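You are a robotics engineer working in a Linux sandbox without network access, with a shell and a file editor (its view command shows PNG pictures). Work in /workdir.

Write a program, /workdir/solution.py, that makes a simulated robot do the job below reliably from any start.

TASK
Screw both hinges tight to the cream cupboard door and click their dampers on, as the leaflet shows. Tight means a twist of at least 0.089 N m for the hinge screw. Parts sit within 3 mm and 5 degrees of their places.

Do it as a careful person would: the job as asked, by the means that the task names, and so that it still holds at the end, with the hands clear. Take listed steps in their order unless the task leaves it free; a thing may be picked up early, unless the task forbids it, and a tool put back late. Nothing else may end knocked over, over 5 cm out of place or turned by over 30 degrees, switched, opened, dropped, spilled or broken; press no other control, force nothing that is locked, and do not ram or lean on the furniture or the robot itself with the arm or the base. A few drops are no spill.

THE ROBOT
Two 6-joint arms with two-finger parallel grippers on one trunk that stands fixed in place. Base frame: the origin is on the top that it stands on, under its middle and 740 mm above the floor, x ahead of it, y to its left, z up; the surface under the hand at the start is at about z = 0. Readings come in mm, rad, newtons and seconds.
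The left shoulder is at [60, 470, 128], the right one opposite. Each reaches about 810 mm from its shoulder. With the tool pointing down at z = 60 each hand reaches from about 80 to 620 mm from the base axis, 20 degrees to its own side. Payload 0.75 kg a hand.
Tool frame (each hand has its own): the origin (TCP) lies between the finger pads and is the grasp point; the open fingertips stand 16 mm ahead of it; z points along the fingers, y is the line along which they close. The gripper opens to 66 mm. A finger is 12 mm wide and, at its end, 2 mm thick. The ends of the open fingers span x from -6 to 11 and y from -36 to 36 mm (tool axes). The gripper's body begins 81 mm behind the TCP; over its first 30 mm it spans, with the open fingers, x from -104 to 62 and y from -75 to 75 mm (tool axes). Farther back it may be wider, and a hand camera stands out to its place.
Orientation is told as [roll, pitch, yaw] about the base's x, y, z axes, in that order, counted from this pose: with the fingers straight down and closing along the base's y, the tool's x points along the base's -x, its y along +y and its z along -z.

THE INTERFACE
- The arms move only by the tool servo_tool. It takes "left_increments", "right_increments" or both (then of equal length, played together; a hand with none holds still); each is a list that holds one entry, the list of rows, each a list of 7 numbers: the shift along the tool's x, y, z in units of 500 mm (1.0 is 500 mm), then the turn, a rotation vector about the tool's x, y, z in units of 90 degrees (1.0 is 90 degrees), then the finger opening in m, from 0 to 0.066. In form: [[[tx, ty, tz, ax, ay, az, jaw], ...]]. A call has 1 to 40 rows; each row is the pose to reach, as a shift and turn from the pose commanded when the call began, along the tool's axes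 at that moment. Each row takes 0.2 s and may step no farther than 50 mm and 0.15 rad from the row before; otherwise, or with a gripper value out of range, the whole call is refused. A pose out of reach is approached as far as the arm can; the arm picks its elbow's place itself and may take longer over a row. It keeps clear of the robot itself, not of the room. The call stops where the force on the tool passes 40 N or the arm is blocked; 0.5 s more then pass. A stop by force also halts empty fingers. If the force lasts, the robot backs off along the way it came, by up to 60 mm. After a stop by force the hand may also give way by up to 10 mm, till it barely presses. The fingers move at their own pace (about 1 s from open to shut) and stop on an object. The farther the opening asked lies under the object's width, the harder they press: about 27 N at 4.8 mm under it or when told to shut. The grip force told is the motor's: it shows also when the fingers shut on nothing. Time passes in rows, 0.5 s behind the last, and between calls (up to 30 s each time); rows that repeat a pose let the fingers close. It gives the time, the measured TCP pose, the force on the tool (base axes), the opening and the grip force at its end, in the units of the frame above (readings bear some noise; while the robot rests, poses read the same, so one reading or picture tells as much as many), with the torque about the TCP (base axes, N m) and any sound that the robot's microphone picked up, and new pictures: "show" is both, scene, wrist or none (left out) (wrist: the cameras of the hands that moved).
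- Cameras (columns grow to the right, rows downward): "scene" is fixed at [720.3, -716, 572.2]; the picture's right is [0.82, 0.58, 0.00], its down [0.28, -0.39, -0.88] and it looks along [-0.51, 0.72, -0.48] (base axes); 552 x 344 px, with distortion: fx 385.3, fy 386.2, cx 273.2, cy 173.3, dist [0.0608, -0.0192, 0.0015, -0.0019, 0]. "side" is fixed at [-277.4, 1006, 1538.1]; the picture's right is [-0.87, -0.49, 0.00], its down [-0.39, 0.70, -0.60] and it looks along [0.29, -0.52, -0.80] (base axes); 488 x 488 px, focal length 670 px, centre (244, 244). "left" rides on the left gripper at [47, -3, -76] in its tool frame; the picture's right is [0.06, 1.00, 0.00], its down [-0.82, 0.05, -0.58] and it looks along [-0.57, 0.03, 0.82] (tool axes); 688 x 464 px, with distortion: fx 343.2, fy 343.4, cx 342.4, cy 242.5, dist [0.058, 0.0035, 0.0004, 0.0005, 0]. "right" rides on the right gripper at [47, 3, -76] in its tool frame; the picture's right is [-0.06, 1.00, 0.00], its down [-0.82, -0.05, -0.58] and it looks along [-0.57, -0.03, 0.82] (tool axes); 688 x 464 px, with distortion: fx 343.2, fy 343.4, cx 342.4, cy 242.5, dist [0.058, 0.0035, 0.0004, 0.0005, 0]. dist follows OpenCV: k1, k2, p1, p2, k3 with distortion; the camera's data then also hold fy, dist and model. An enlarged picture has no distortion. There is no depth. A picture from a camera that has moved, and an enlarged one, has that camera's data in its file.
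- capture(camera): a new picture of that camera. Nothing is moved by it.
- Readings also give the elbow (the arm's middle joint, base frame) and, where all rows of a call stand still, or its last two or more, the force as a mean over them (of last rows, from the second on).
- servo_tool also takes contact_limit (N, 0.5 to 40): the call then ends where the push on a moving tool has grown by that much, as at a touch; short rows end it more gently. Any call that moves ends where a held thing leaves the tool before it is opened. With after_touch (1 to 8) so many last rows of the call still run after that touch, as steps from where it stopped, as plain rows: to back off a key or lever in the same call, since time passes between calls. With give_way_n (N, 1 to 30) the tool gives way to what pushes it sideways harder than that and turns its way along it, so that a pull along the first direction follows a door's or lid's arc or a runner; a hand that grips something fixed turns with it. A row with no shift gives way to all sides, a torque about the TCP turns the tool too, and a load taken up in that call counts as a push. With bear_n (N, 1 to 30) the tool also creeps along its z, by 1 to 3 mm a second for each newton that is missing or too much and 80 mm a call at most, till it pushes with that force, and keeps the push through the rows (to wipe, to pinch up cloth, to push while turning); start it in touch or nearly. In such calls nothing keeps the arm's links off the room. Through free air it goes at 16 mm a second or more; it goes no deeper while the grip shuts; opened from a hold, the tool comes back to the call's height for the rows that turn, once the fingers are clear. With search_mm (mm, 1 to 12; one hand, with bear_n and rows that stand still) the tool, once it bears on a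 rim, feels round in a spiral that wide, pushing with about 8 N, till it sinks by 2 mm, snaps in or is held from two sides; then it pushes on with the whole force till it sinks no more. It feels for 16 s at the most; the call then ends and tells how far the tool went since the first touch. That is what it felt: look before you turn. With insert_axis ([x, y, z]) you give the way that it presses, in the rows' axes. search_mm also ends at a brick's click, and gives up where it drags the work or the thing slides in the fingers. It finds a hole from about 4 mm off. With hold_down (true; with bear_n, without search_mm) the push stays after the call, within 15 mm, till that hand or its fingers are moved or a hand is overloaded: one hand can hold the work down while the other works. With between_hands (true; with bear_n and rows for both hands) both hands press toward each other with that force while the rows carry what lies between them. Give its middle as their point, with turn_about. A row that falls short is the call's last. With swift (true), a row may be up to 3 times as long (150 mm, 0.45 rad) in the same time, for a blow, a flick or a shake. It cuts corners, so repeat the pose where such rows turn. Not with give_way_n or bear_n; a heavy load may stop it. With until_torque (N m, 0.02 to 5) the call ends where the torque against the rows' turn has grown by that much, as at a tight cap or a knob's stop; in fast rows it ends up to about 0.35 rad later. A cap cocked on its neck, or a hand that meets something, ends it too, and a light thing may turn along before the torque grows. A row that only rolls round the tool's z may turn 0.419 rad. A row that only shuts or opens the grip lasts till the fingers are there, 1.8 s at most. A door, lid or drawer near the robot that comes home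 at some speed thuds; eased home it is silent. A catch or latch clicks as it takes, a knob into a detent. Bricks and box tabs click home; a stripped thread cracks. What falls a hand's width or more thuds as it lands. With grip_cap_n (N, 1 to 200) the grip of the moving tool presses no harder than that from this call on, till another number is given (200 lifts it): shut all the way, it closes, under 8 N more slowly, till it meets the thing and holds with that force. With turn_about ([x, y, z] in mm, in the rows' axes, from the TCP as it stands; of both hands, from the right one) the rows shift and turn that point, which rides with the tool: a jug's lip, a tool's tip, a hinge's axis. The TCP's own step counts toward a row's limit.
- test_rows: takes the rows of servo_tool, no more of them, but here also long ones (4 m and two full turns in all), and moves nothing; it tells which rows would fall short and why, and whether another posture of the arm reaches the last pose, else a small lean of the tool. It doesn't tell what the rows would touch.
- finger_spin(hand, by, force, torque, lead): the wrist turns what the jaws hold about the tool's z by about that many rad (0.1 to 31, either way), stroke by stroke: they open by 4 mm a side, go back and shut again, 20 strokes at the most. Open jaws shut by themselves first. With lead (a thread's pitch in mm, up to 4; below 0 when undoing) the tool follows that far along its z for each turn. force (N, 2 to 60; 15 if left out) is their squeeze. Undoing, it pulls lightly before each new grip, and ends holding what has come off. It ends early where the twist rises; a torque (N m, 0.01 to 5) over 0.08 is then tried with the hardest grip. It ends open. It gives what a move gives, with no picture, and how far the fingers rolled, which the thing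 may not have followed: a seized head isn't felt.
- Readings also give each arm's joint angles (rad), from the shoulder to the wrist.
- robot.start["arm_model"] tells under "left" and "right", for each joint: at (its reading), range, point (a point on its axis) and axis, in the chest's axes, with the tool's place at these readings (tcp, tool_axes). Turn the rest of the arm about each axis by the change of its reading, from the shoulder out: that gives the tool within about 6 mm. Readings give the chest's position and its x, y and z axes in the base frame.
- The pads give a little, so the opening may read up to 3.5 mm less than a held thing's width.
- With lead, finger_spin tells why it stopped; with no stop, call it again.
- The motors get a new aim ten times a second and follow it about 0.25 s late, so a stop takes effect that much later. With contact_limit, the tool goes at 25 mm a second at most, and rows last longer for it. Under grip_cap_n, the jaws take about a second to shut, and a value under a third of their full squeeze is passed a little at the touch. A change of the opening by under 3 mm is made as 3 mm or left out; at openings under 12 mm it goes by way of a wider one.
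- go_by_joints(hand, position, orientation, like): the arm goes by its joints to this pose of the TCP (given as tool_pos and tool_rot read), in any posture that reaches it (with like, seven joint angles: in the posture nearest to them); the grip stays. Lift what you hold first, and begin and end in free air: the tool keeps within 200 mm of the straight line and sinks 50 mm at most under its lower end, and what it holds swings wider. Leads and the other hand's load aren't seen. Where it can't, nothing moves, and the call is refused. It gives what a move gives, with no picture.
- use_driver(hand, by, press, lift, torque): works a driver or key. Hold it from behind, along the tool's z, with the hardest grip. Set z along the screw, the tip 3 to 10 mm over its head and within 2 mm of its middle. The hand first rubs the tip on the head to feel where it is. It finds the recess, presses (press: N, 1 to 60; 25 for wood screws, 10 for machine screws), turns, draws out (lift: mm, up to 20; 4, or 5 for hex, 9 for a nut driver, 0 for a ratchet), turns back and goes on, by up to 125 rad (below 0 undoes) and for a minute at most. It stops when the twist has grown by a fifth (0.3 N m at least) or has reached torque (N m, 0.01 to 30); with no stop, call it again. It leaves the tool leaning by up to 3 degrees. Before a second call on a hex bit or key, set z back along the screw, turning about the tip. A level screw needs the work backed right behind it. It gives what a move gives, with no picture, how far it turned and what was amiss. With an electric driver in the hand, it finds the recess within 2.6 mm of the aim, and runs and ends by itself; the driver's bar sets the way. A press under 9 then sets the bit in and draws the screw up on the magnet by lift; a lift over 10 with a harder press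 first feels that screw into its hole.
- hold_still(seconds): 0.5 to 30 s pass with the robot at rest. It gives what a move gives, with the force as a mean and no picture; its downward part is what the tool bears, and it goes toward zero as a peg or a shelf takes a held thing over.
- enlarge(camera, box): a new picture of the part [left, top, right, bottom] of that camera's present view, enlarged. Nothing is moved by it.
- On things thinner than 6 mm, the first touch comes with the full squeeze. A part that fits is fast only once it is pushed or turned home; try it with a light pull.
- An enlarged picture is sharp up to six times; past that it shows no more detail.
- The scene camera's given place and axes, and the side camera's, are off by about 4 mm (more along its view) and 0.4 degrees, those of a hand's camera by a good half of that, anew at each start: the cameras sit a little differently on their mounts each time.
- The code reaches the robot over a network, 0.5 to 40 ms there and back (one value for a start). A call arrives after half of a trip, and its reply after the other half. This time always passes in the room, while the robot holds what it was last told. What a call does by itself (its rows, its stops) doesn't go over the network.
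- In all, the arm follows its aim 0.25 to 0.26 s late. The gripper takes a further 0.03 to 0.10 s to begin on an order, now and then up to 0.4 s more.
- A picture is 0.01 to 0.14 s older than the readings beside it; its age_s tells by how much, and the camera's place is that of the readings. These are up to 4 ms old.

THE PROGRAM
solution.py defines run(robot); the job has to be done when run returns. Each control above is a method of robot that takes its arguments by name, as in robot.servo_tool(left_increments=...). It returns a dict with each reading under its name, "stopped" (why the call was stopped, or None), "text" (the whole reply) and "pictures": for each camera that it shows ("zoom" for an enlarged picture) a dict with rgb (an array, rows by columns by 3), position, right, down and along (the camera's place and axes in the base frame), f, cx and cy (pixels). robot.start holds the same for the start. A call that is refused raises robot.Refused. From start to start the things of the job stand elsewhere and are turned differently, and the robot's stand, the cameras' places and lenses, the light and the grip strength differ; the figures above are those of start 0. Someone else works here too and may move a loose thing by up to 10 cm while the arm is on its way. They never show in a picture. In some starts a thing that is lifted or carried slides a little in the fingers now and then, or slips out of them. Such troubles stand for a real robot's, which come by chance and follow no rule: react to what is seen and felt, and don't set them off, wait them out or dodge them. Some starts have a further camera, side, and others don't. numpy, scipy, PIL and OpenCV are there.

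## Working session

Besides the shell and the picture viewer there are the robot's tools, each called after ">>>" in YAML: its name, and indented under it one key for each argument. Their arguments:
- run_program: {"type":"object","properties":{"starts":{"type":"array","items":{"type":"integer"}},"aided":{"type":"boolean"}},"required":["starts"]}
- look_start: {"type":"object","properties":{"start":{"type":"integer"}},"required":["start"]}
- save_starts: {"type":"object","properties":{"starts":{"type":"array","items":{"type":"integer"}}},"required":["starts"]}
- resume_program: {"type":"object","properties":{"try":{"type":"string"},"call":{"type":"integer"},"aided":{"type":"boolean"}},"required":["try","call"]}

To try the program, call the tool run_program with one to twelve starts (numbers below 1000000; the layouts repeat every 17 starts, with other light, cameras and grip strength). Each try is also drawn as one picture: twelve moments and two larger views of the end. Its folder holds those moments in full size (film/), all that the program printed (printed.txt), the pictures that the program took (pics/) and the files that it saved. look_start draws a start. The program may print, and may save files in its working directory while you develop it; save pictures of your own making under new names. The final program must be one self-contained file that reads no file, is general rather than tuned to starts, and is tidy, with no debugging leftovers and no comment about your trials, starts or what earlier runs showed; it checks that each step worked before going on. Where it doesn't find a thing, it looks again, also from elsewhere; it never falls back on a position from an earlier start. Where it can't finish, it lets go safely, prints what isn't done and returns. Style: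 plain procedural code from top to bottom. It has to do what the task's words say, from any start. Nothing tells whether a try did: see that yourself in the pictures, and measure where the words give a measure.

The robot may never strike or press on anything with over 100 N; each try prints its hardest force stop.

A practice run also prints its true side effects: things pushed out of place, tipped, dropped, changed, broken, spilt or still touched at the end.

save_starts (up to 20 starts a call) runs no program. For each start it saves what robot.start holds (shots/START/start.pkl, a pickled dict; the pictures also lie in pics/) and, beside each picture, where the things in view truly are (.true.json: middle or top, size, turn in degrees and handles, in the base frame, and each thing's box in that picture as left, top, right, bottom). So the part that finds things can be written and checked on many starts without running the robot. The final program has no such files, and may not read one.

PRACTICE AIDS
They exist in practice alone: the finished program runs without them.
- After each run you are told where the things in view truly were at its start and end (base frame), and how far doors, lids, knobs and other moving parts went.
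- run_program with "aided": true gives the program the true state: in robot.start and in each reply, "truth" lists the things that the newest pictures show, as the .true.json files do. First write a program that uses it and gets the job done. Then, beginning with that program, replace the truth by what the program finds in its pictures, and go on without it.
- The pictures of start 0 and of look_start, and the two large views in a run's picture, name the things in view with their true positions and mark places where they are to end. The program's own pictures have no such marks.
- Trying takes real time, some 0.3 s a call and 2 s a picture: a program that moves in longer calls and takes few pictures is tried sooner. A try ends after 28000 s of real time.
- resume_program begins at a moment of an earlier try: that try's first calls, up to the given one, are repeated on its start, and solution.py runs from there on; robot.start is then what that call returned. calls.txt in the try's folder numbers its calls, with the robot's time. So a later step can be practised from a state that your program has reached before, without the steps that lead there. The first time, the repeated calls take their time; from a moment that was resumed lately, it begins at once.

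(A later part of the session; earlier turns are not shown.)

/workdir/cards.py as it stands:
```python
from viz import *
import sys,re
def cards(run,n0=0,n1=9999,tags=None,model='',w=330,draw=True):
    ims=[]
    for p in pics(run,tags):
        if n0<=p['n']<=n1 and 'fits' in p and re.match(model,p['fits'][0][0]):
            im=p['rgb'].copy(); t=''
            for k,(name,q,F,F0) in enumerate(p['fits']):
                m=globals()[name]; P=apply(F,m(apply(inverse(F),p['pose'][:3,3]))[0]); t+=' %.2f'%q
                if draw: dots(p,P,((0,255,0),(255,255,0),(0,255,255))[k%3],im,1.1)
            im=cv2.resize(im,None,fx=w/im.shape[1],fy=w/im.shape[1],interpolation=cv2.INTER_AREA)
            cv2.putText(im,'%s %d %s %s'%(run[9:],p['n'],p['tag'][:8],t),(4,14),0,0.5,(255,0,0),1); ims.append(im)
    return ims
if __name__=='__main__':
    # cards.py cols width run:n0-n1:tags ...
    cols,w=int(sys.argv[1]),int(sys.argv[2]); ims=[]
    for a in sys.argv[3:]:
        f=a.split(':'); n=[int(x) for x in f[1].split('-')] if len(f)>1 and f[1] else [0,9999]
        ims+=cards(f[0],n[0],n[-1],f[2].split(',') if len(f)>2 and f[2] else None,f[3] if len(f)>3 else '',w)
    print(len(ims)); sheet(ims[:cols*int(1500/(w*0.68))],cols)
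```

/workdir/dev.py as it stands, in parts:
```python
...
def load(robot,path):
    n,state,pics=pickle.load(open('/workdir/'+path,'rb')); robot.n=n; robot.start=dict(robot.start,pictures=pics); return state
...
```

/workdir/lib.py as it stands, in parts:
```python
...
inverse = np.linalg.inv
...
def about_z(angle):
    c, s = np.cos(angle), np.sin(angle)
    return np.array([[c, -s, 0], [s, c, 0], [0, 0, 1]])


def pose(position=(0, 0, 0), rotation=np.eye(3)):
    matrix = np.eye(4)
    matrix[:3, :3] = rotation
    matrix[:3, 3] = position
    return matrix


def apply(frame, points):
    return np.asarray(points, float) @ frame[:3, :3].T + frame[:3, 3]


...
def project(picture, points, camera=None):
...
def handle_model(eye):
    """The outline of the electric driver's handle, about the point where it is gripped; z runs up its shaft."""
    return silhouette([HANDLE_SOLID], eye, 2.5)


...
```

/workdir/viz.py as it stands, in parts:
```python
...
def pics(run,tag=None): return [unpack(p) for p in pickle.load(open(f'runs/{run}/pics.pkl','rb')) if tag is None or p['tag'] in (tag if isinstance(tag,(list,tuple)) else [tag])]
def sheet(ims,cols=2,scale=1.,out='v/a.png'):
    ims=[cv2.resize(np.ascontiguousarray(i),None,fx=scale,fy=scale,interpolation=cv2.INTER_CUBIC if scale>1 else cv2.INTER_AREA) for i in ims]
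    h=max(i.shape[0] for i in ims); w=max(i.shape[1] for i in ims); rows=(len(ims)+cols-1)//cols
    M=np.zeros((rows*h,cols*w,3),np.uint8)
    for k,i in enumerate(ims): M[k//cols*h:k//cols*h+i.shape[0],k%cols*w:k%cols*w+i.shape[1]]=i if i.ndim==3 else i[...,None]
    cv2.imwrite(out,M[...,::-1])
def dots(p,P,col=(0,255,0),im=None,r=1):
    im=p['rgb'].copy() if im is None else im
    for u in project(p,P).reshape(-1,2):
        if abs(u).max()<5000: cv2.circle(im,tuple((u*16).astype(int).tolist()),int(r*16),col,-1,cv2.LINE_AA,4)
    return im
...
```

```bash
cd /workdir; awk '/install screw/{f=1} f' runs/044_start6/trace.txt | cut -c1-190 | head -150
```

```text
165-381 install screw left 0 t 829.20
384-384 best_fit handle_model q 0.91 <[  40.1 -292.6  147.7] z[0. 0. 1.]> d 
382-384 locate_driver True
384-387 bend_wrist True
389-389 best_fit handle_model q 0.47 <[  29.8 -290.9  147.8] z[ 0.11 -0.03  0.99]> d 
388-389 find_handle <[  29.8 -290.9  147.8] z[ 0.11 -0.03  0.99]> [-10.31   1.68   0.14] [ 1.69  6.07 -0.31] tool [  39.48 -292.3   243.23]
392-392 best_fit handle_model q 0.88 <[  35.8 -292.8  152.4] z[0.07 0.01 1.  ]> d 
391-392 find_handle <[  35.8 -292.8  152.4] z[0.07 0.01 1.  ]> [ 6.04 -1.86  4.73] [-0.58  3.83  0.91] tool [  29.78 -289.61  204.76]
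395-395 best_fit handle_model q 0.60 <[  40.2 -292.6  153.8] z[-0.03  0.01  1.  ]> d 
394-395 find_handle <[  40.2 -292.6  153.8] z[-0.03  0.01  1.  ]> [4.37 0.14 6.08] [-0.67 -1.58 -1.4 ] tool [  35.63 -289.65  148.64]
400-400 best_fit handle_model q 0.53 <[  41.2 -291.2  155.5] z[-0.04  0.01  1.  ]> d 
399-400 find_handle <[  41.2 -291.2  155.5] z[-0.04  0.01  1.  ]> [0.98 1.47 7.76] [-0.32 -2.17 -0.54] tool [  40.88 -293.56  146.92]
399-400 check_driver True grip [-8.53  2.43 -0.1 ] tip [135.33   2.43   6.16] 41.60
381-401 take_driver True
403-403 best_fit handle_model q 0.60 <[-97.9 125.  200.4] z[0.04 0.07 1.  ]> d 
402-403 find_handle <[-97.9 125.  200.4] z[0.04 0.07 1.  ]> [-1.17 -0.17  7.68] [-3.95  2.33  2.53] tool [-94.64 123.91 184.23]
402-403 check_driver True grip [-16.18   3.43  -1.11] tip [127.73   3.43  -6.32] 41.60
407-407 best_fit started_model q 0.46 <[-94.7 123.7  32.1] z[0. 0. 1.]> d [-0.24 -0.28  1.55]
407-407 register l True [ 0.87  0.39 -0.85]
407-407 best_fit bit_model q 0.50 <[-87.2 123.9  47.5] z[-0.01 -0.04  1.  ]> d [6.52 2.17 1.46]
406-407 sight_bit [126.39  -1.48  -1.47] [204.02  36.11 225.14]
410-410 best_fit started_model q 0.62 <[-95.1 127.   31.4] z[0. 0. 1.]> d [-0.65  2.95  0.84]
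410-410 register l True [ 0.22 -0.25 -0.37]
410-410 best_fit bit_model q 0.78 <[-89.1 126.7  33.6] z[-0.01 -0.06  1.  ]> d [ 1.78  3.83 -8.93]
409-410 sight_bit [139.49   1.84  -0.06] [-85.38 149.36  85.9 ]
404-410 locate_bit True [136.23   3.59  -2.68]
410-414 hover r True at [-94.35 124.43  42.17] miss [0.15 0.43 0.57]
415   play in drive_screw nose [-91.62 124.02  32.9 ] tips [-81.96 133.92 169.76] F (0.80 0.80 0.90) 
416   play in feed nose [-93.43 121.14  25.  ] tips [-83.76 133.36 161.66] F (1.50 0.90 5.80) 
417   play in feed nose [-92.93 122.91  24.73] tips [-83.94 133.33 161.59] F (1.30 1.00 7.60) 
418   play in feed nose [-92.4  123.43  24.65] tips [-83.48 133.09 161.57] F (1.10 -0.90 9.60) 
419   play in feed nose [-92.44 123.34  24.34] tips [-84.   133.32 161.27] F (0.90 -1.20 9.60) 
420   play in feed nose [-99.16 125.79  23.54] tips [-90.4  135.9  160.44] F (-0.60 -1.80 12.30) 
421   play in feed nose [-108.01  129.75   23.15] tips [-98.2  139.61 159.99] F (-2.90 -1.80 12.40) 
422   play in feed nose [-108.    130.21   23.16] tips [-98.69 139.83 160.06] F (-0.60 2.80 13.00) 
423   play in feed nose [-108.02  130.12   23.16] tips [-97.74 139.37 160.02] F (-1.70 -2.30 15.40) 
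424   play in feed nose [-107.04  130.23   23.18] tips [-97.76 139.4  160.11] F (0.60 5.60 16.30) 
425   play in feed nose [-107.12  130.11   23.09] tips [-98.2  139.53 160.02] F (-1.10 2.30 16.80) 
428-428 best_fit head_model q 0.60 <[-94.9 124.3  30.9] z[-0.   -0.02  1.  ]> d [-0.4   0.3  10.09]
401-428 drive_screw False
431-431 best_fit handle_model q 0.51 <[-91.9  76.3 197.6] z[-0.    0.03  1.  ]> d 
430-431 find_handle <[-91.9  76.3 197.6] z[-0.    0.03  1.  ]> [ 2.85 -0.16  7.88] [-1.58 -0.15 -0.41] tool [-92.53  72.79 181.94]
430-431 check_driver True grip [-15.51   0.94   3.9 ] tip [128.23   0.94  -4.73] 41.60
434-434 best_fit started_model q 0.75 <[-96.5  75.3  31.2] z[0. 0. 1.]> d [-2.01 -0.67  0.63]
434-434 register l True [0.03 0.32 0.21]
434-434 best_fit bit_model q 0.54 <[-98.1  64.5  43.6] z[ 0.01 -0.    1.  ]> d [ -2.08 -10.8   -2.59]
433-434 sight_bit [130.27  -1.86 -15.49] [-277.66  -49.02  118.24]
437-437 best_fit started_model q 0.70 <[-94.7  78.3  32.3] z[0. 0. 1.]> d [-0.17  2.35  1.75]
437-437 register l True [ 0.64  0.47 -0.35]
437-437 best_fit bit_model q 0.77 <[-99.3  68.9  35.1] z[0.01 0.   1.  ]> d [-2.44  3.95 -5.54]
436-437 sight_bit [136.79   0.28 -11.91] [ 52.05 290.68 137.34]
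432-437 locate_bit True [134.1   -1.83 -13.41]
437-439 hover r True at [-94.95  75.37  42.13] miss [-0.45 -0.63  0.53]
440   play in drive_screw nose [-93.62  77.25  39.17] tips [-86.51  95.16 175.11] F (-1.80 -2.60 3.20) 
441   play in feed nose [-93.62  76.33  37.31] tips [-85.85  95.36 173.06] F (2.40 2.50 4.80) 
442   play in feed nose [-93.86  76.07  36.32] tips [-85.96  95.36 172.02] F (2.10 1.40 6.10) 
443   play in feed nose [-93.9   75.94  35.63] tips [-86.07  95.28 171.34] F (2.40 0.00 6.30) 
444   play in feed nose [-93.69  75.9   34.52] tips [-85.84  95.25 170.23] F (1.80 0.40 6.00) 
445   play in feed nose [-94.07  75.71  33.24] tips [-86.04  95.25 168.9 ] F (1.70 -0.60 6.30) 
446   play in feed nose [-93.87  75.62  32.44] tips [-85.83  95.14 168.11] F (2.00 0.10 6.40) 
447   play in feed nose [-93.63  75.88  31.44] tips [-85.81  95.23 167.14] F (3.00 2.60 5.20) 
448   play in feed nose [-93.94  75.89  30.53] tips [-86.09  95.22 166.23] F (2.20 1.80 5.90) 
449   play in feed nose [-93.82  75.98  29.33] tips [-85.97  95.31 165.04] F (1.50 1.00 6.20) 
450   play in feed nose [-93.82  75.82  28.35] tips [-85.98  95.12 164.06] F (2.20 -0.60 7.20) 
451   play in feed nose [-93.87  76.25  26.24] tips [-86.03  95.59 161.94] F (1.10 -1.50 8.30) 
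452   play in feed nose [-93.68  76.55  26.13] tips [-86.32  95.59 161.9 ] F (1.80 -2.70 7.70) 
453   play in feed nose [-93.52  76.81  26.04] tips [-86.43  95.71 161.85] F (2.80 1.70 6.30) click
456-456 best_fit head_model q 0.27 <[-94.6  77.1  20.2] z[ 0. -0.  1.]> d [-0.11  1.15 -0.61]
428-456 drive_screw False
460-460 best_fit handle_model q 0.53 <[-93.  -69.3 204.1] z[0.01 0.   1.  ]> d 
459-460 find_handle <[-93.  -69.3 204.1] z[0.01 0.   1.  ]> [-0.28  6.27 10.36] [ 0.17  0.29 -1.55] tool [-91.19 -70.22 184.39]
459-460 check_driver True grip [-19.73   2.04   0.69] tip [124.01   2.04  -8.02] 41.60
464-464 best_fit started_model q 0.57 <[-92.4 -75.3  33.4] z[0. 0. 1.]> d [2.11 0.68 2.8 ]
464-464 register l True [ 0.61 -0.22 -0.76]
464-464 best_fit bit_model q 0.57 <[-87.1 -74.4  44.4] z[-0.02 -0.03  1.  ]> d [ 8.26  0.56 -6.59]
463-464 sight_bit [130.9   -4.44  -3.28] [162.06  27.   120.37]
467-467 best_fit started_model q 0.43 <[-94.8 -73.8  31. ] z[0. 0. 1.]> d [-0.34  2.2   0.39]
467-467 register l True [ 0.25 -0.54 -0.32]
467-467 best_fit bit_model q 0.69 <[-93.3 -72.9  35.3] z[-0.02 -0.02  1.  ]> d [-3.69  1.99 -7.49]
466-467 sight_bit [139.83   1.62  -6.21] [-88.17 237.8  104.29]
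461-467 locate_bit True [137.93   1.33  -7.94]
467-470 hover r True at [-94.07 -75.35  41.33] miss [ 0.43  0.65 -0.27]
471   play in drive_screw nose [-92.64 -74.15  37.1 ] tips [-84.49 -63.8  176.48] F (-2.30 -0.70 5.80) click
472   play in feed nose [-98.31 -72.45  35.12] tips [-88.84 -61.23 174.34] F (2.00 2.70 6.60) 
473   play in feed nose [-96.02 -75.    33.51] tips [-86.89 -63.15 172.7 ] F (0.30 0.70 7.10) 
474   play in feed nose [-100.2   -73.18   29.22] tips [-90.03 -61.04 168.32] F (1.60 3.00 3.80) 
475   play in feed nose [-101.58  -74.93   22.65] tips [-90.71 -61.86 161.62] F (0.70 2.70 3.40) 
476   play in feed nose [-100.55  -73.57   20.37] tips [-90.62 -61.93 159.53] F (-0.90 0.10 7.10) 
477   play in feed nose [-98.22 -74.11  20.49] tips [-88.67 -63.12 159.73] F (0.10 0.60 7.10) 
478   play in feed nose [-95.5  -74.72  20.3 ] tips [-86.08 -64.68 159.62] F (0.90 -2.00 8.70) 
479   play in feed nose [-91.65 -77.09  20.29] tips [-82.83 -66.63 159.62] F (1.30 -1.60 8.90) 
480   play in feed nose [-90.68 -78.3   20.09] tips [-81.62 -67.69 159.38] F (1.30 -0.70 9.90) 
481   play in feed nose [-89.28 -78.75  20.41] tips [-80.94 -68.07 159.75] F (2.30 -1.10 12.00) 
482   play in feed nose [-88.22 -79.19  20.19] tips [-79.16 -69.02 159.52] F (3.60 -0.70 14.70) 
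483   play in feed nose [-87.9  -79.46  20.18] tips [-78.85 -69.25 159.51] F (3.60 -1.80 13.00) 
484   play in feed nose [-87.11 -80.02  20.2 ] tips [-78.69 -69.4  159.54] F (2.80 -1.20 16.30) 
487-487 best_fit head_model q 0.57 <[-94.4 -76.9  26.4] z[-0.01 -0.01  1.  ]> d [ 0.07 -0.91  5.6 ]
456-487 drive_screw False
490-490 best_fit handle_model q 0.55 <[-100.4 -126.5  202. ] z[-0.01 -0.05  1.  ]> d 
489-490 find_handle <[-100.4 -126.5  202. ] z[-0.01 -0.05  1.  ]> [-4.83 -2.99  7.37] [ 2.85 -0.62  3.12] tool [ -94.67 -124.61  188.82]
489-490 check_driver True grip [-13.48   3.58  -4.  ] tip [130.5    3.58  -5.84] 41.60
493-493 best_fit started_model q 0.52 <[ -93.  -121.4   33. ] z[0. 0. 1.]> d [1.5  2.62 2.35]
493-493 register l True [ 0.66 -0.04 -0.95]
493-493 best_fit bit_model q 0.53 <[ -89.9 -122.    48.4] z[-0.01 -0.    1.  ]> d [ 4.29  0.76 -0.42]
492-493 sight_bit [130.97   0.51  -2.76] [148.05 176.74  94.73]
496-496 best_fit started_model q 0.80 <[ -97.8 -123.    32. ] z[0. 0. 1.]> d [-3.25  0.95  1.44]
496-496 register l True [ 1.03  0.04 -0.45]
496-496 best_fit bit_model q 0.41 <[ -83.2 -117.9   55.3] z[-0.01 -0.03  1.  ]> d [7.49 6.07 7.7 ]
495-496 sight_bit [124.33  -1.91   3.76] [-194.49   69.42  131.76]
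491-496 locate_bit True [126.55  -1.19   4.4 ]
496-504 hover r True at [ -95.46 -125.8    38.27] miss [-0.96 -1.8  -3.33]
505   play in drive_screw nose [ -94.6 -124.5   33.9] tips [ -89.84 -115.82  160.59] F (-1.90 -1.30 6.20) 
506   play in feed nose [ -94.67 -122.81   33.72] tips [ -90.51 -115.12  160.5 ] F (1.50 -0.20 7.60) 
507   play in feed nose [ -94.13 -123.02   33.76] tips [ -90.9  -115.31  160.57] F (0.50 0.90 8.30) 
508   play in feed nose [ -93.41 -123.94   33.96] tips [ -90.22 -115.91  160.75] F (0.80 1.40 10.60) 
509   play in feed nose [ -93.41 -124.05   33.98] tips [ -90.24 -116.09  160.77] F (1.70 1.00 10.60) 
510   play in feed nose [ -93.2  -124.49   33.98] tips [ -90.05 -116.39  160.76] F (1.70 2.50 10.30) 
511   play in feed nose [ -93.46 -124.82   33.67] tips [ -90.06 -116.69  160.45] F (1.00 1.70 13.30) 
512   play in feed nose [ -96.38 -123.37   33.53] tips [ -92.1  -115.29  160.28] F (1.50 1.70 14.80) 
513   play in feed nose [ -98.19 -123.02   30.8 ] tips [ -92.98 -115.2   157.54] F (0.40 1.60 18.50) 
516-516 best_fit head_model q 0.62 <[ -93.7 -124.5   28.7] z[ 0.01 -0.01  1.  ]> d [ 0.76 -0.51  7.91]
487-516 drive_screw False
519-519 best_fit handle_model q 0.60 <[ -96.9 -121.7  218.3] z[-0.04 -0.04  1.  ]> d 
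518-519 find_handle <[ -96.9 -121.7  218.3] z[-0.04 -0.04  1.  ]> [0.08 1.48 6.33] [ 1.67 -2.28  0.59] tool [-101.38 -127.27  194.42]
518-519 check_driver True grip [-23.73  -0.36   7.65] tip [120.19  -0.36  12.48] 41.60
521-521 best_fit handle_model q 0.45 <[  33.3 -289.2  231.1] z[-0.14  0.    0.99]> d 
520-521 find_handle <[  33.3 -289.2  231.1] z[-0.14  0.    0.99]> [-8.73  2.76 -7.06] [ 0.32 -5.66 -2.12] tool [  34.59 -290.54  214.41]
520-521 check_driver True grip [-16.71   1.15  -1.42] tip [126.07   1.15  17.29] 41.60
521-528 hover r True at [  46.53 -292.74   77.27] miss [-0.15 -1.17  0.27]
529   play in return_driver nose [  46.43 -293.5    56.72] tips [  57.62 -295.53  182.29] F (1.60 1.70 2.00) 
530-530 best_fit handle_model q 0.53 <[  41.3 -290.4  198. ] z[-0.01 -0.    1.  ]> d 
529-530 find_handle <[  41.3 -290.4  198. ] z[-0.01 -0.    1.  ]> [-0.98  1.55 -2.66] [0.53 1.04 5.96] tool [  41.88 -293.18  183.89]
529-530 check_driver True grip [-13.95   2.55  -2.34] tip [129.14   2.55  13.75] 41.60
536-536 best_fit handle_model q 0.78 <[  40.3 -296.9  151.9] z[ 0.06 -0.01  1.  ]> d 
535-536 find_handle <[  40.3 -296.9  151.9] z[ 0.06 -0.01  1.  ]> [-0.84 -5.72 -3.56] [ 0.9   5.83 11.26] tool [  43.41 -294.15  205.94]
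537-539 bend_wrist True
516-539 return_driver True
539-539 hint damper [ 63. 420.   0.]
541-541 best_fit damper_model q 0.82 <[ 66.7 418.6  -0.6] z[0.   0.03 1.  ]> d 
541-541 choose_way l 0
543-543 best_fit damper_model q 0.85 <[ 66.1 419.2  -0.5] z[0.01 0.01 1.  ]> d 
543-544 hover l True at [ 62.5  418.52  19.91] miss [-0.76 -0.15  0.  ]
545   play in pick nose [ 65.31 418.94  -1.76] tips [ 61.52 418.17   3.8 ] F (-0.90 -0.60 3.30) 
549-549 best_fit damper_model q 0.83 <[ 66.6 420.   28.6] z[ 0. -0.  1.]> d [0.83 0.42 1.41]
549-549 find_load l True held [-5.7   0.22 18.75] p-15 skew-0 w 22.30 at [ 66.64 419.96  28.55]
543-549 pick l damper True [ 66.06 419.18  -0.5 ] w 22.30
552-552 best_fit damper_model q 0.73 <[-151.1  -99.6   57.5] z[-0.02 -0.    1.  ]> d [0.23 0.1  0.25]
552-552 find_load l True held [-5.42  0.12 18.57] p-14 skew-1 w 22.30 at [-151.07  -99.64   57.48]
553-553 best_fit hinge_model q 0.12 <[-101.5  -99.    19.8] z[0. 0. 1.]> d [-1.01  0.97 -1.02]
553-553 register l False [0. 0. 0.]
```

```bash
cd /workdir && python3 cards.py 5 330 044_start6:384-520
```

```text
22
```

View /workdir/v/a.png

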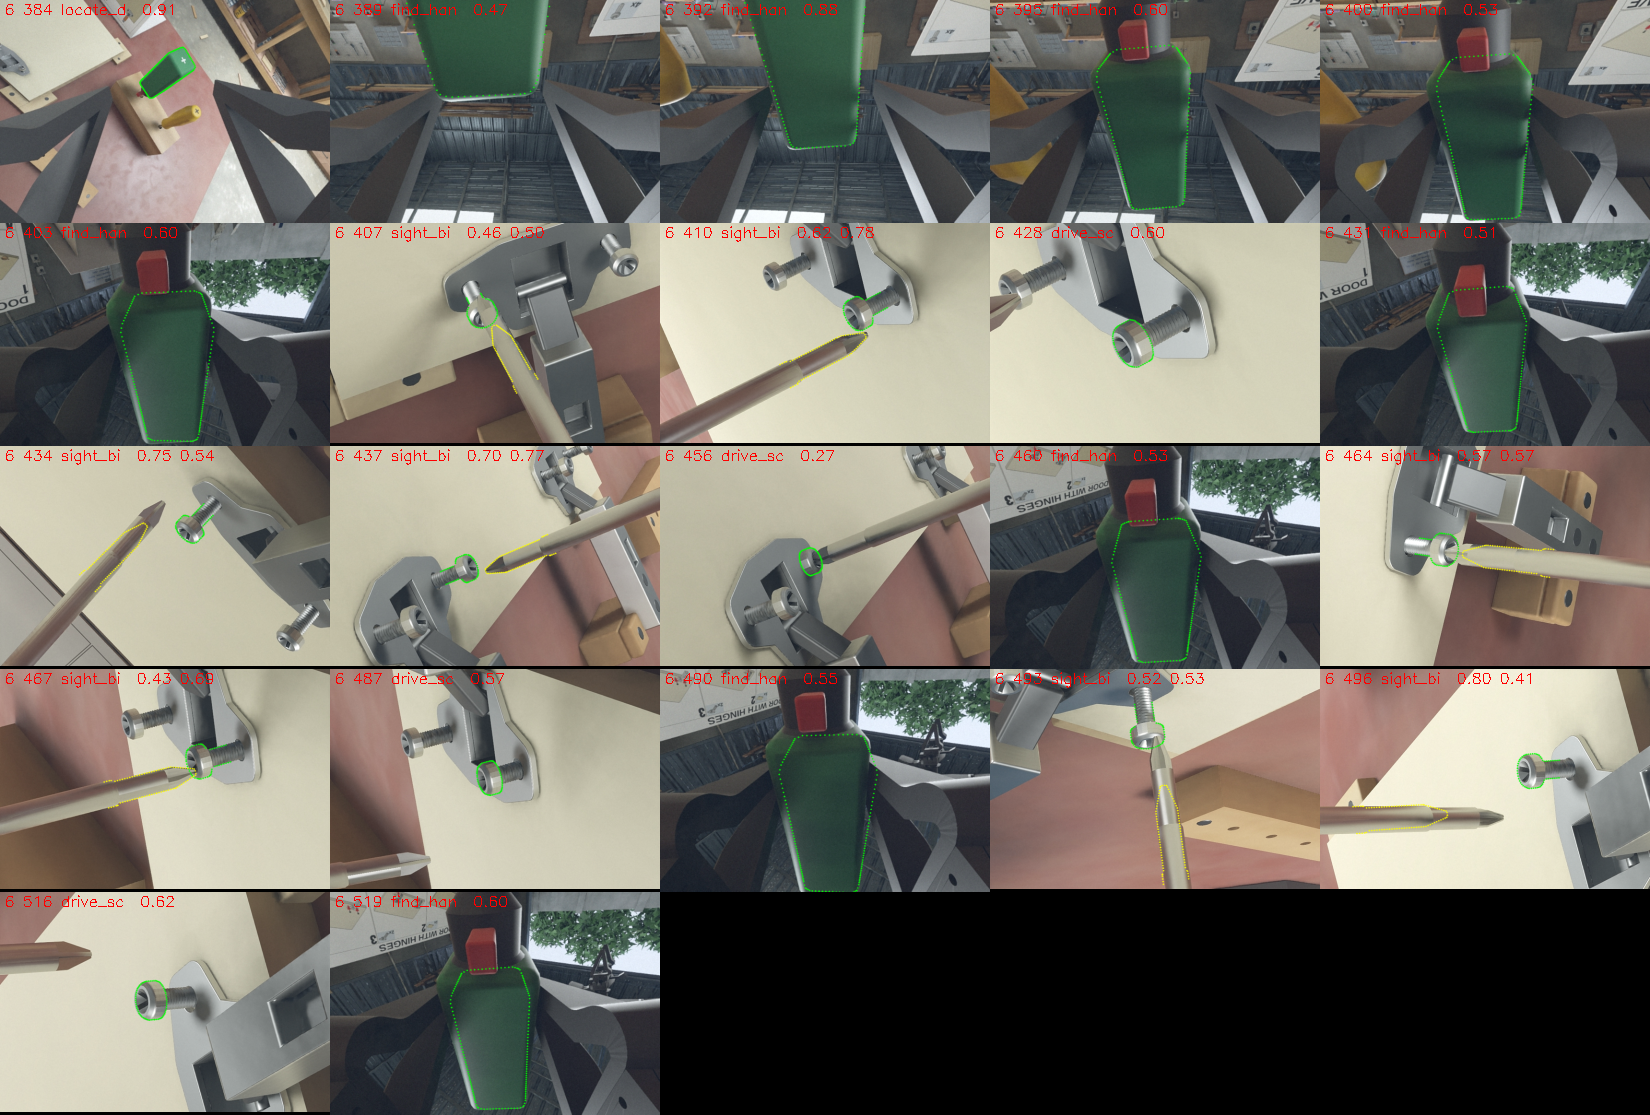

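```bash
cd /workdir && cat > t.py <<'E'
from viz import *
P={p['n']:p for p in pics('044_start6')}
F=pose([37.5,-293,150],about_z(np.radians(-10)))
ims=[]
for n in (384,392,395):
    p=P[n]; im=(255*(p['rgb']/255)**0.7).astype(np.uint8)
    im=dots(p,apply(F,handle_model(apply(inverse(F),p['pose'][:3,3]))[0]),(255,0,0),im)
    if n==384:
        u=project(p,F[:3,3]).astype(int); im=cv2.resize(im[max(u[1]-90,0):u[1]+90,u[0]-130:u[0]+130],None,fx=2.6,fy=2.6,interpolation=cv2.INTER_CUBIC)
    ims.append(im)
ims.append(pickle.load(open('runs/030_start6/pics.pkl','rb'))[-1]['rgb'])
sheet(ims,2)
E
python3 t.py; for s in 1 2 5; do echo == $s; awk '/install screw/{f=1} f' runs/044_start$s/trace.txt | grep -v -E 'handle_model|register|started_model' | cut -c1-170 | head -48; done
```

```text
== 1
220-515 install screw left 0 t 1108.20
516-519 locate_driver True
519-521 bend_wrist True
522-523 find_handle <[ -43.3 -313.2  149.8] z[ 0.05 -0.02  1.  ]> [-1.49  0.1   2.29] [1.38 2.61 0.7 ] tool [ -41.97 -312.48  241.92]
525-526 find_handle <[ -38.2 -314.9  149.8] z[-0.09  0.03  1.  ]> [ 5.09 -1.69  2.31] [-1.95 -5.3   1.54] tool [ -42.84 -312.8   202.55]
528-529 find_handle <[ -43.8 -312.9  152.6] z[0.02 0.   1.  ]> [-5.63  2.04  5.11] [-0.2   1.29 -2.36] tool [ -38.63 -313.76  148.28]
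533-534 find_handle <[ -42.7 -310.8  153. ] z[0.01 0.02 1.  ]> [1.13 2.06 5.49] [-1.19  0.56 -1.45] tool [ -44.06 -312.23  149.44]
533-534 check_driver True grip [-3.52  1.48  1.33] tip [140.48   1.48   0.23] 42.00
515-535 take_driver True
536-537 find_handle <[-96.4 119.6 199.3] z[0.05 0.12 0.99]> [-3.22 -4.72  5.46] [-6.49  2.95 -0.32] tool [-92.42 122.5  190.33]
536-537 check_driver True grip [-9.01  2.32 -4.3 ] tip [133.74   2.32 -23.26] 41.90
538-540 play STOP l stopped in row 30 (left hand): the force on the tool passed its limit at 54 N (the readings are from after the stop) (hand on the other arm); the comm
538-540 travel FAILED l [-1.54  0.18  2.24  1.47  0.97  1.71] stopped in row 30 (left hand): the force on the tool passed its limit at 54 N (the readings are from after t
544-544 best_fit bit_model q 0.09 <[-88.6 117.6  14.9] z[-0.03  0.1   0.99]> d [ -5.72   4.96 -10.36]
543-544 sight_bit None [-245.93  141.03  142.43]
546-546 best_fit bit_model q 0.04 <[-86.7 118.2  18.9] z[-0.    0.06  1.  ]> d [-3.82  5.55 -6.37]
545-546 sight_bit None [-210.08   74.53  227.9 ]
548-549 sight_bit None [187.46 156.64 106.25]
550-551 sight_bit None [217.62  78.22 191.19]
552-553 sight_bit None [203.84 116.33 229.41]
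538-553 locate_bit False [133.74   2.32 -23.26]
535-553 drive_screw False
556-557 find_handle <[-90.5  86.4 172.1] z[-0.11 -0.06  0.99]> [5.35 9.92 2.95] [ 8.71 -4.3  -0.87] tool [-90.81  79.31 160.68]
556-557 check_driver True grip [-11.13   2.39   7.15] tip [132.78   2.39  12.27] 41.80
560-560 best_fit bit_model q 0.54 <[-89.8  53.6  32.2] z[-0.    0.09  1.  ]> d [-0.34 -9.55  4.29]
559-560 sight_bit [129.52  -2.41   3.55] [-212.31   76.92  110.76]
563-563 best_fit bit_model q 0.58 <[-92.3  60.7  22.5] z[-0.02  0.04  1.  ]> d [ -0.06   6.77 -10.19]
562-563 sight_bit [138.28   3.1   10.2 ] [ 70.29 192.27 147.33]
558-563 locate_bit True [133.82   0.39   7.  ]
563-571 hover r True at [-93.6   70.93  27.07] miss [  0.9   -5.07 -14.53]
572   play in drive_screw nose [-91.99  74.47  26.81] tips [-86.19  86.1  160.31] F (-1.30 -0.30 6.60) 
573   play in feed nose [-91.58  74.29  25.37] tips [-90.98  88.45 158.74] F (-0.90 2.60 16.40) 
574   play in feed nose [-91.65  73.6   19.96] tips [-90.87  88.81 153.22] F (-0.90 3.30 13.20) 
575   play in feed nose [-91.41  53.47 -18.18] tips [-86.07  78.76 113.43] F (-1.50 0.70 2.40) 
576   play in feed nose [-86.67  51.34 -51.02] tips [-82.21  76.23  80.7 ] F (-2.90 -3.20 5.00) 
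579-579 best_fit head_model q 0.57 <[-94.7  74.9  29.1] z[-0.   -0.02  1.  ]> d [-0.2  -1.09  8.33]
553-579 drive_screw False
582-583 find_handle None   tool [-93.84 -80.61 174.5 ]
582-583 check_driver False grip [-10.09   0.39   1.88] tip [133.82   0.39   7.  ] 41.80
579-583 drive_screw False
584-585 find_handle None   tool [ -95.35 -126.65  178.7 ]
584-585 check_driver False grip [-10.09   0.39   1.88] tip [133.82   0.39   7.  ] 41.80
583-585 drive_screw False
585-586 find_handle None   tool [ -95.35 -126.65  178.7 ]
585-586 check_driver False grip [-10.09   0.39   1.88] tip [133.82   0.39   7.  ] 41.80
585-586 return_driver False
== 2
184-405 install screw left 0 t 882.90
406-409 locate_driver True
409-412 bend_wrist True
413-414 find_handle <[  -2.7 -268.3  150.6] z[-0.05  0.02  1.  ]> [ 2.38 -2.66  3.49] [-1.16 -2.75  1.68] tool [  -5.45 -266.12  242.34]
416-417 find_handle <[  -5.  -267.4  152.7] z[-0.02  0.05  1.  ]> [-2.25  0.89  5.57] [-3.01 -1.31  2.83] tool [  -2.43 -268.27  202.27]
419-420 find_handle <[  -7.2 -264.8  153.2] z[0.01 0.01 1.  ]> [-2.26  2.61  6.09] [-0.39  0.4   0.12] tool [  -4.65 -266.93  147.8 ]
424-425 find_handle <[  -4.5 -263.9  154.6] z[-0.02  0.    1.  ]> [2.74 0.91 7.46] [-0.08 -1.35  0.93] tool [  -7.3  -265.36  149.2 ]
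424-425 check_driver True grip [-5.4   1.91  2.5 ] tip [138.57   1.91   5.86] 41.60
405-426 take_driver True
427-428 find_handle <[-92.2 124.  194.9] z[-0.02 -0.1   0.99]> [1.34 1.27 1.26] [ 5.76 -1.33  0.89] tool [-92.98 119.52 188.26]
427-428 check_driver True grip [-6.7   1.27  4.19] tip [136.19   1.27  22.01] 41.60
431-432 sight_bit None [165.8   -0.82 120.06]
436-436 best_fit bit_model q 0.10 <[-96.6 111.4  51.9] z[0.02 0.11 0.99]> d [ -1.86 -15.36  -2.55]
435-436 sight_bit None [-283.21   -0.96  132.77]
438-438 best_fit bit_model q 0.00 <[-93.5 135.   53.1] z[ 0.   -0.01  1.  ]> d [ 1.29  7.62 -2.22]
437-438 sight_bit None [-236.4    85.    110.33]
440-440 best_fit bit_model q 0.00 <[-102.8  117.7   52.9] z[-0.   -0.01  1.  ]> d [-8.09 -9.73 -3.05]
439-440 sight_bit None [-254.03   92.97  127.04]
442-442 best_fit bit_model q 0.00 <[-101.4  116.9   52.7] z[-0.   -0.01  1.  ]> d [ -6.52 -10.69  -3.54]
441-442 sight_bit None [-220.1   126.94  140.27]
444-444 best_fit bit_model q 0.00 <[-97.3 134.   55.6] z[-0.   -0.01  1.  ]> d [-2.03  5.87 -1.72]
443-444 sight_bit None [-204.34   36.34  181.66]
429-444 locate_bit False [136.19   1.27  22.01]
426-444 drive_screw False
446-447 find_handle <[-95.5  71.4 195.8] z[0.06 0.1  0.99]> [-1.7  -5.42  3.21] [-5.41  3.31  1.77] tool [-95.28  71.89 186.49]
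446-447 check_driver True grip [-9.18 -0.01 -1.7 ] tip [134.81  -0.01   0.22] 41.60
452-452 best_fit bit_model q 0.78 <[-97.   74.8  36.3] z[0.04 0.01 1.  ]> d [-0.01 -0.3  -8.73]
451-452 sight_bit [143.54  -0.15   0.12] [-270.61   47.18  118.23]
455-455 best_fit bit_model q 0.55 <[-97.2  73.9  43.7] z[ 0.01 -0.03  1.  ]> d [ 3.48 -1.35  7.34]
454-455 sight_bit [134.77  -0.96  -0.51] [ 93.67 256.83 122.1 ]
448-455 locate_bit True [139.09   0.46  -1.83]
455-457 hover r True at [-94.36  75.99  41.19] miss [ 0.14 -0.01 -0.41]
458   play in drive_screw nose [-92.56  78.64  38.87] tips [-83.36  93.06 178.05] F (-0.20 2.50 3.60) 
459   play in feed nose [-91.34  69.17  24.59] tips [-78.82  88.66 162.9 ] F (2.20 1.20 1.90) 
460   play in feed nose [-87.31  71.59  22.66] tips [-76.95  88.37 161.5 ] F (-1.40 -2.00 7.10) 
461   play in feed nose [-87.1   72.23  22.65] tips [-76.97  88.44 161.58] F (0.00 -2.40 7.80) 
462   play in feed nose [-85.38  71.26  22.59] tips [-74.95  86.99 161.54] F (1.20 -3.20 9.60) 
463   play in feed nose [-84.94  71.59  22.63] tips [-75.51  87.4  161.65] F (1.10 -0.80 11.30) 
464   play in feed nose [-85.88  72.46  22.54] tips [-75.54  87.41 161.59] F (0.90 -1.20 11.30) 
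465   play in feed nose [-86.72  72.76  22.55] tips [-76.15  87.74 161.58] F (4.10 0.90 10.70) 
466   play in feed nose [-86.54  72.88  22.54] tips [-76.12  87.7  161.59] F (3.50 1.50 12.70) 
467   play in feed nose [-86.51  72.76  22.53] tips [-76.09  87.57 161.58] F (3.30 4.00 15.30) 
468   play in feed nose [-86.58  72.68  22.53] tips [-76.22  87.49 161.6 ] F (3.40 4.20 17.70) 
471-471 best_fit head_model q 0.67 <[-94.9  74.8  30.2] z[0.02 0.04 1.  ]> d [-0.42 -1.19  9.41]
444-471 drive_screw False
473-474 find_handle None   tool [-89.84 -73.38 188.72]
473-474 check_driver False grip [-4.89  0.46 -3.75] tip [139.09   0.46  -1.83] 41.60
471-474 drive_screw False
== 5
180-804 install screw left 0 t 1951.90
805-807 locate_driver True
807-810 bend_wrist True
811-812 find_handle <[ -35.8 -299.8  148.4] z[0.09 0.01 1.  ]> [-1.59 -2.49 -0.38] [-0.47  4.98 -2.57] tool [ -34.84 -295.05  244.12]
814-815 find_handle <[ -29.8 -299.3  151.1] z[-0.04  0.03  1.  ]> [5.92 0.52 2.34] [-1.44 -2.55  0.1 ] tool [ -34.78 -300.1   204.43]
817-818 find_handle None   tool [ -28.74 -299.82  149.68]
804-819 take_driver False
819-819 hint damper [ 39. 336.   0.]
822-822 best_fit damper_model q 0.72 <[ 40.7 325.8  -0.3] z[0.01 0.02 1.  ]> d 
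822-822 relay_way 10.74 l <[-321.  147.    0.] z[0. 0. 1.]>
822-822 choose_way l 1
824-824 best_fit damper_model q 0.82 <[ 40.5 325.6   0.2] z[0.01 0.02 1.  ]> d 
824-826 hover l True at [ 41.2  325.57  20.87] miss [ 0.53 -0.25  0.63]
827   play in pick nose [ 41.53 325.28   0.11] tips [ 41.57 325.39   5.11] F (1.40 0.00 4.10) 
831-831 best_fit damper_model q 0.79 <[ 41.4 327.   27.2] z[ 0.01 -0.    1.  ]> d [-0.28  0.89  0.26]
831-831 find_load l True held [-0.91  0.17 20.73] p-1 skew0 w 22.10 at [ 41.4  326.99  27.17]
824-831 pick l damper True [ 40.55 325.63   0.25] w 22.10
833-833 best_fit damper_model q 0.83 <[-150.1  101.1   57.8] z[0.01 0.01 1.  ]> d [-0.23 -0.01  0.25]
833-833 find_load l True held [-0.68  0.17 20.49] p-0 skew1 w 22.10 at [-150.06  101.11   57.77]
834-834 best_fit hinge_model q 0.26 <[-100.7  100.2   19.4] z[0. 0. 1.]> d [-0.2   0.15 -1.37]
834-838 hover l True at [-150.28  100.16   41.77] miss [-0.08  0.16  0.17]
839-839 best_fit damper_model q 0.74 <[-150.3  100.2   41.8] z[-0.01 -0.    1.  ]> d [-0.05  0.04  0.07]
839-839 find_load l True held [-0.64  0.21 20.41] p-0 skew0 w 22.10 at [-150.32  100.21   41.84]
840   play in set_in nose [-150.36   99.78   31.89] tips [-150.99   99.54   36.3 ] F (1.80 0.70 9.20) 
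841   play in press_till_snap nose [-150.46   99.98   31.59] tips [-151.09   99.74   36.  ] F (-2.00 5.50 11.70) 
842   play in press_till_snap nose [-150.67   99.88   30.58] tips [-151.3    99.64   35.  ] F (0.80 -0.90 15.90) snap
834-842 set_in l True  snap
847-847 best_fit damper_model q 0.77 <[-151.1  100.    31.5] z[ 0.03 -0.01  1.  ]> d [-0.93 -0.   -0.11]
846-847 seen_near [-0.93 -0.   -0.11  0.01  0.03 -0.  ]
831-847 click_damper_on l True [-150.2  100.    31.6] snap
847-847 hint damper [ 87. 243.   0.]
849-849 best_fit damper_model q 0.74 <[ 90.1 237.7  -0.5] z[0.02 0.01 1.  ]> d 
849-849 relay_way 9.43 l <[-177.  -15.    0.] z[0. 0. 1.]>
849-849 choose_way l None
851-851 best_fit damper_model q 0.82 <[ 90.  237.3  -0.1] z[0.02 0.   1.  ]> d 
851-853 hover l True at [ 89.69 237.22  19.95] miss [-0.41 -0.13  0.04]
854   play in pick nose [ 89.11 236.17  -0.47] tips [ 89.19 236.18   4.53] F (2.70 -1.20 3.10) 
858-858 best_fit damper_model q 0.83 <[ 87.9 236.1  25.5] z[ 0.02 -0.02  1.  ]> d [-0.61  0.71  0.55]
858-858 find_load l True held [-0.94  0.1  20.46] p-1 skew1 w 22.40 at [ 87.92 236.13  25.53]
851-858 pick l damper True [ 89.96 237.31  -0.09] w 22.40
858-858 relay_way 9.70 l <[-249.   27.    0.] z[0. 0. 1.]>
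861-861 best_fit damper_model q 0.83 <[-247.9   24.8   26.6] z[ 0.01 -0.01  1.  ]> d [-0.14  0.17  0.01]
861-861 find_load l True held [-0.73  0.03 20.45] p-0 skew1 w 22.40 at [-247.92   24.78   26.59]
858-866 lay_down <[-249.   27.    0.] z[0. 0. 1.]>
866-866 choose_way r 0
870-870 best_fit damper_model q 0.85 <[-246.4   23.8   -0.3] z[0.   0.02 1.  ]> d 
870-873 hover r True at [-248.91   28.75   21.27] miss [-0.48 -0.6   0.22]
874   play in pick nose [-245.78   23.7     0.77] tips [-248.52   30.98    7.61] F (-0.70 1.40 4.30) 
```

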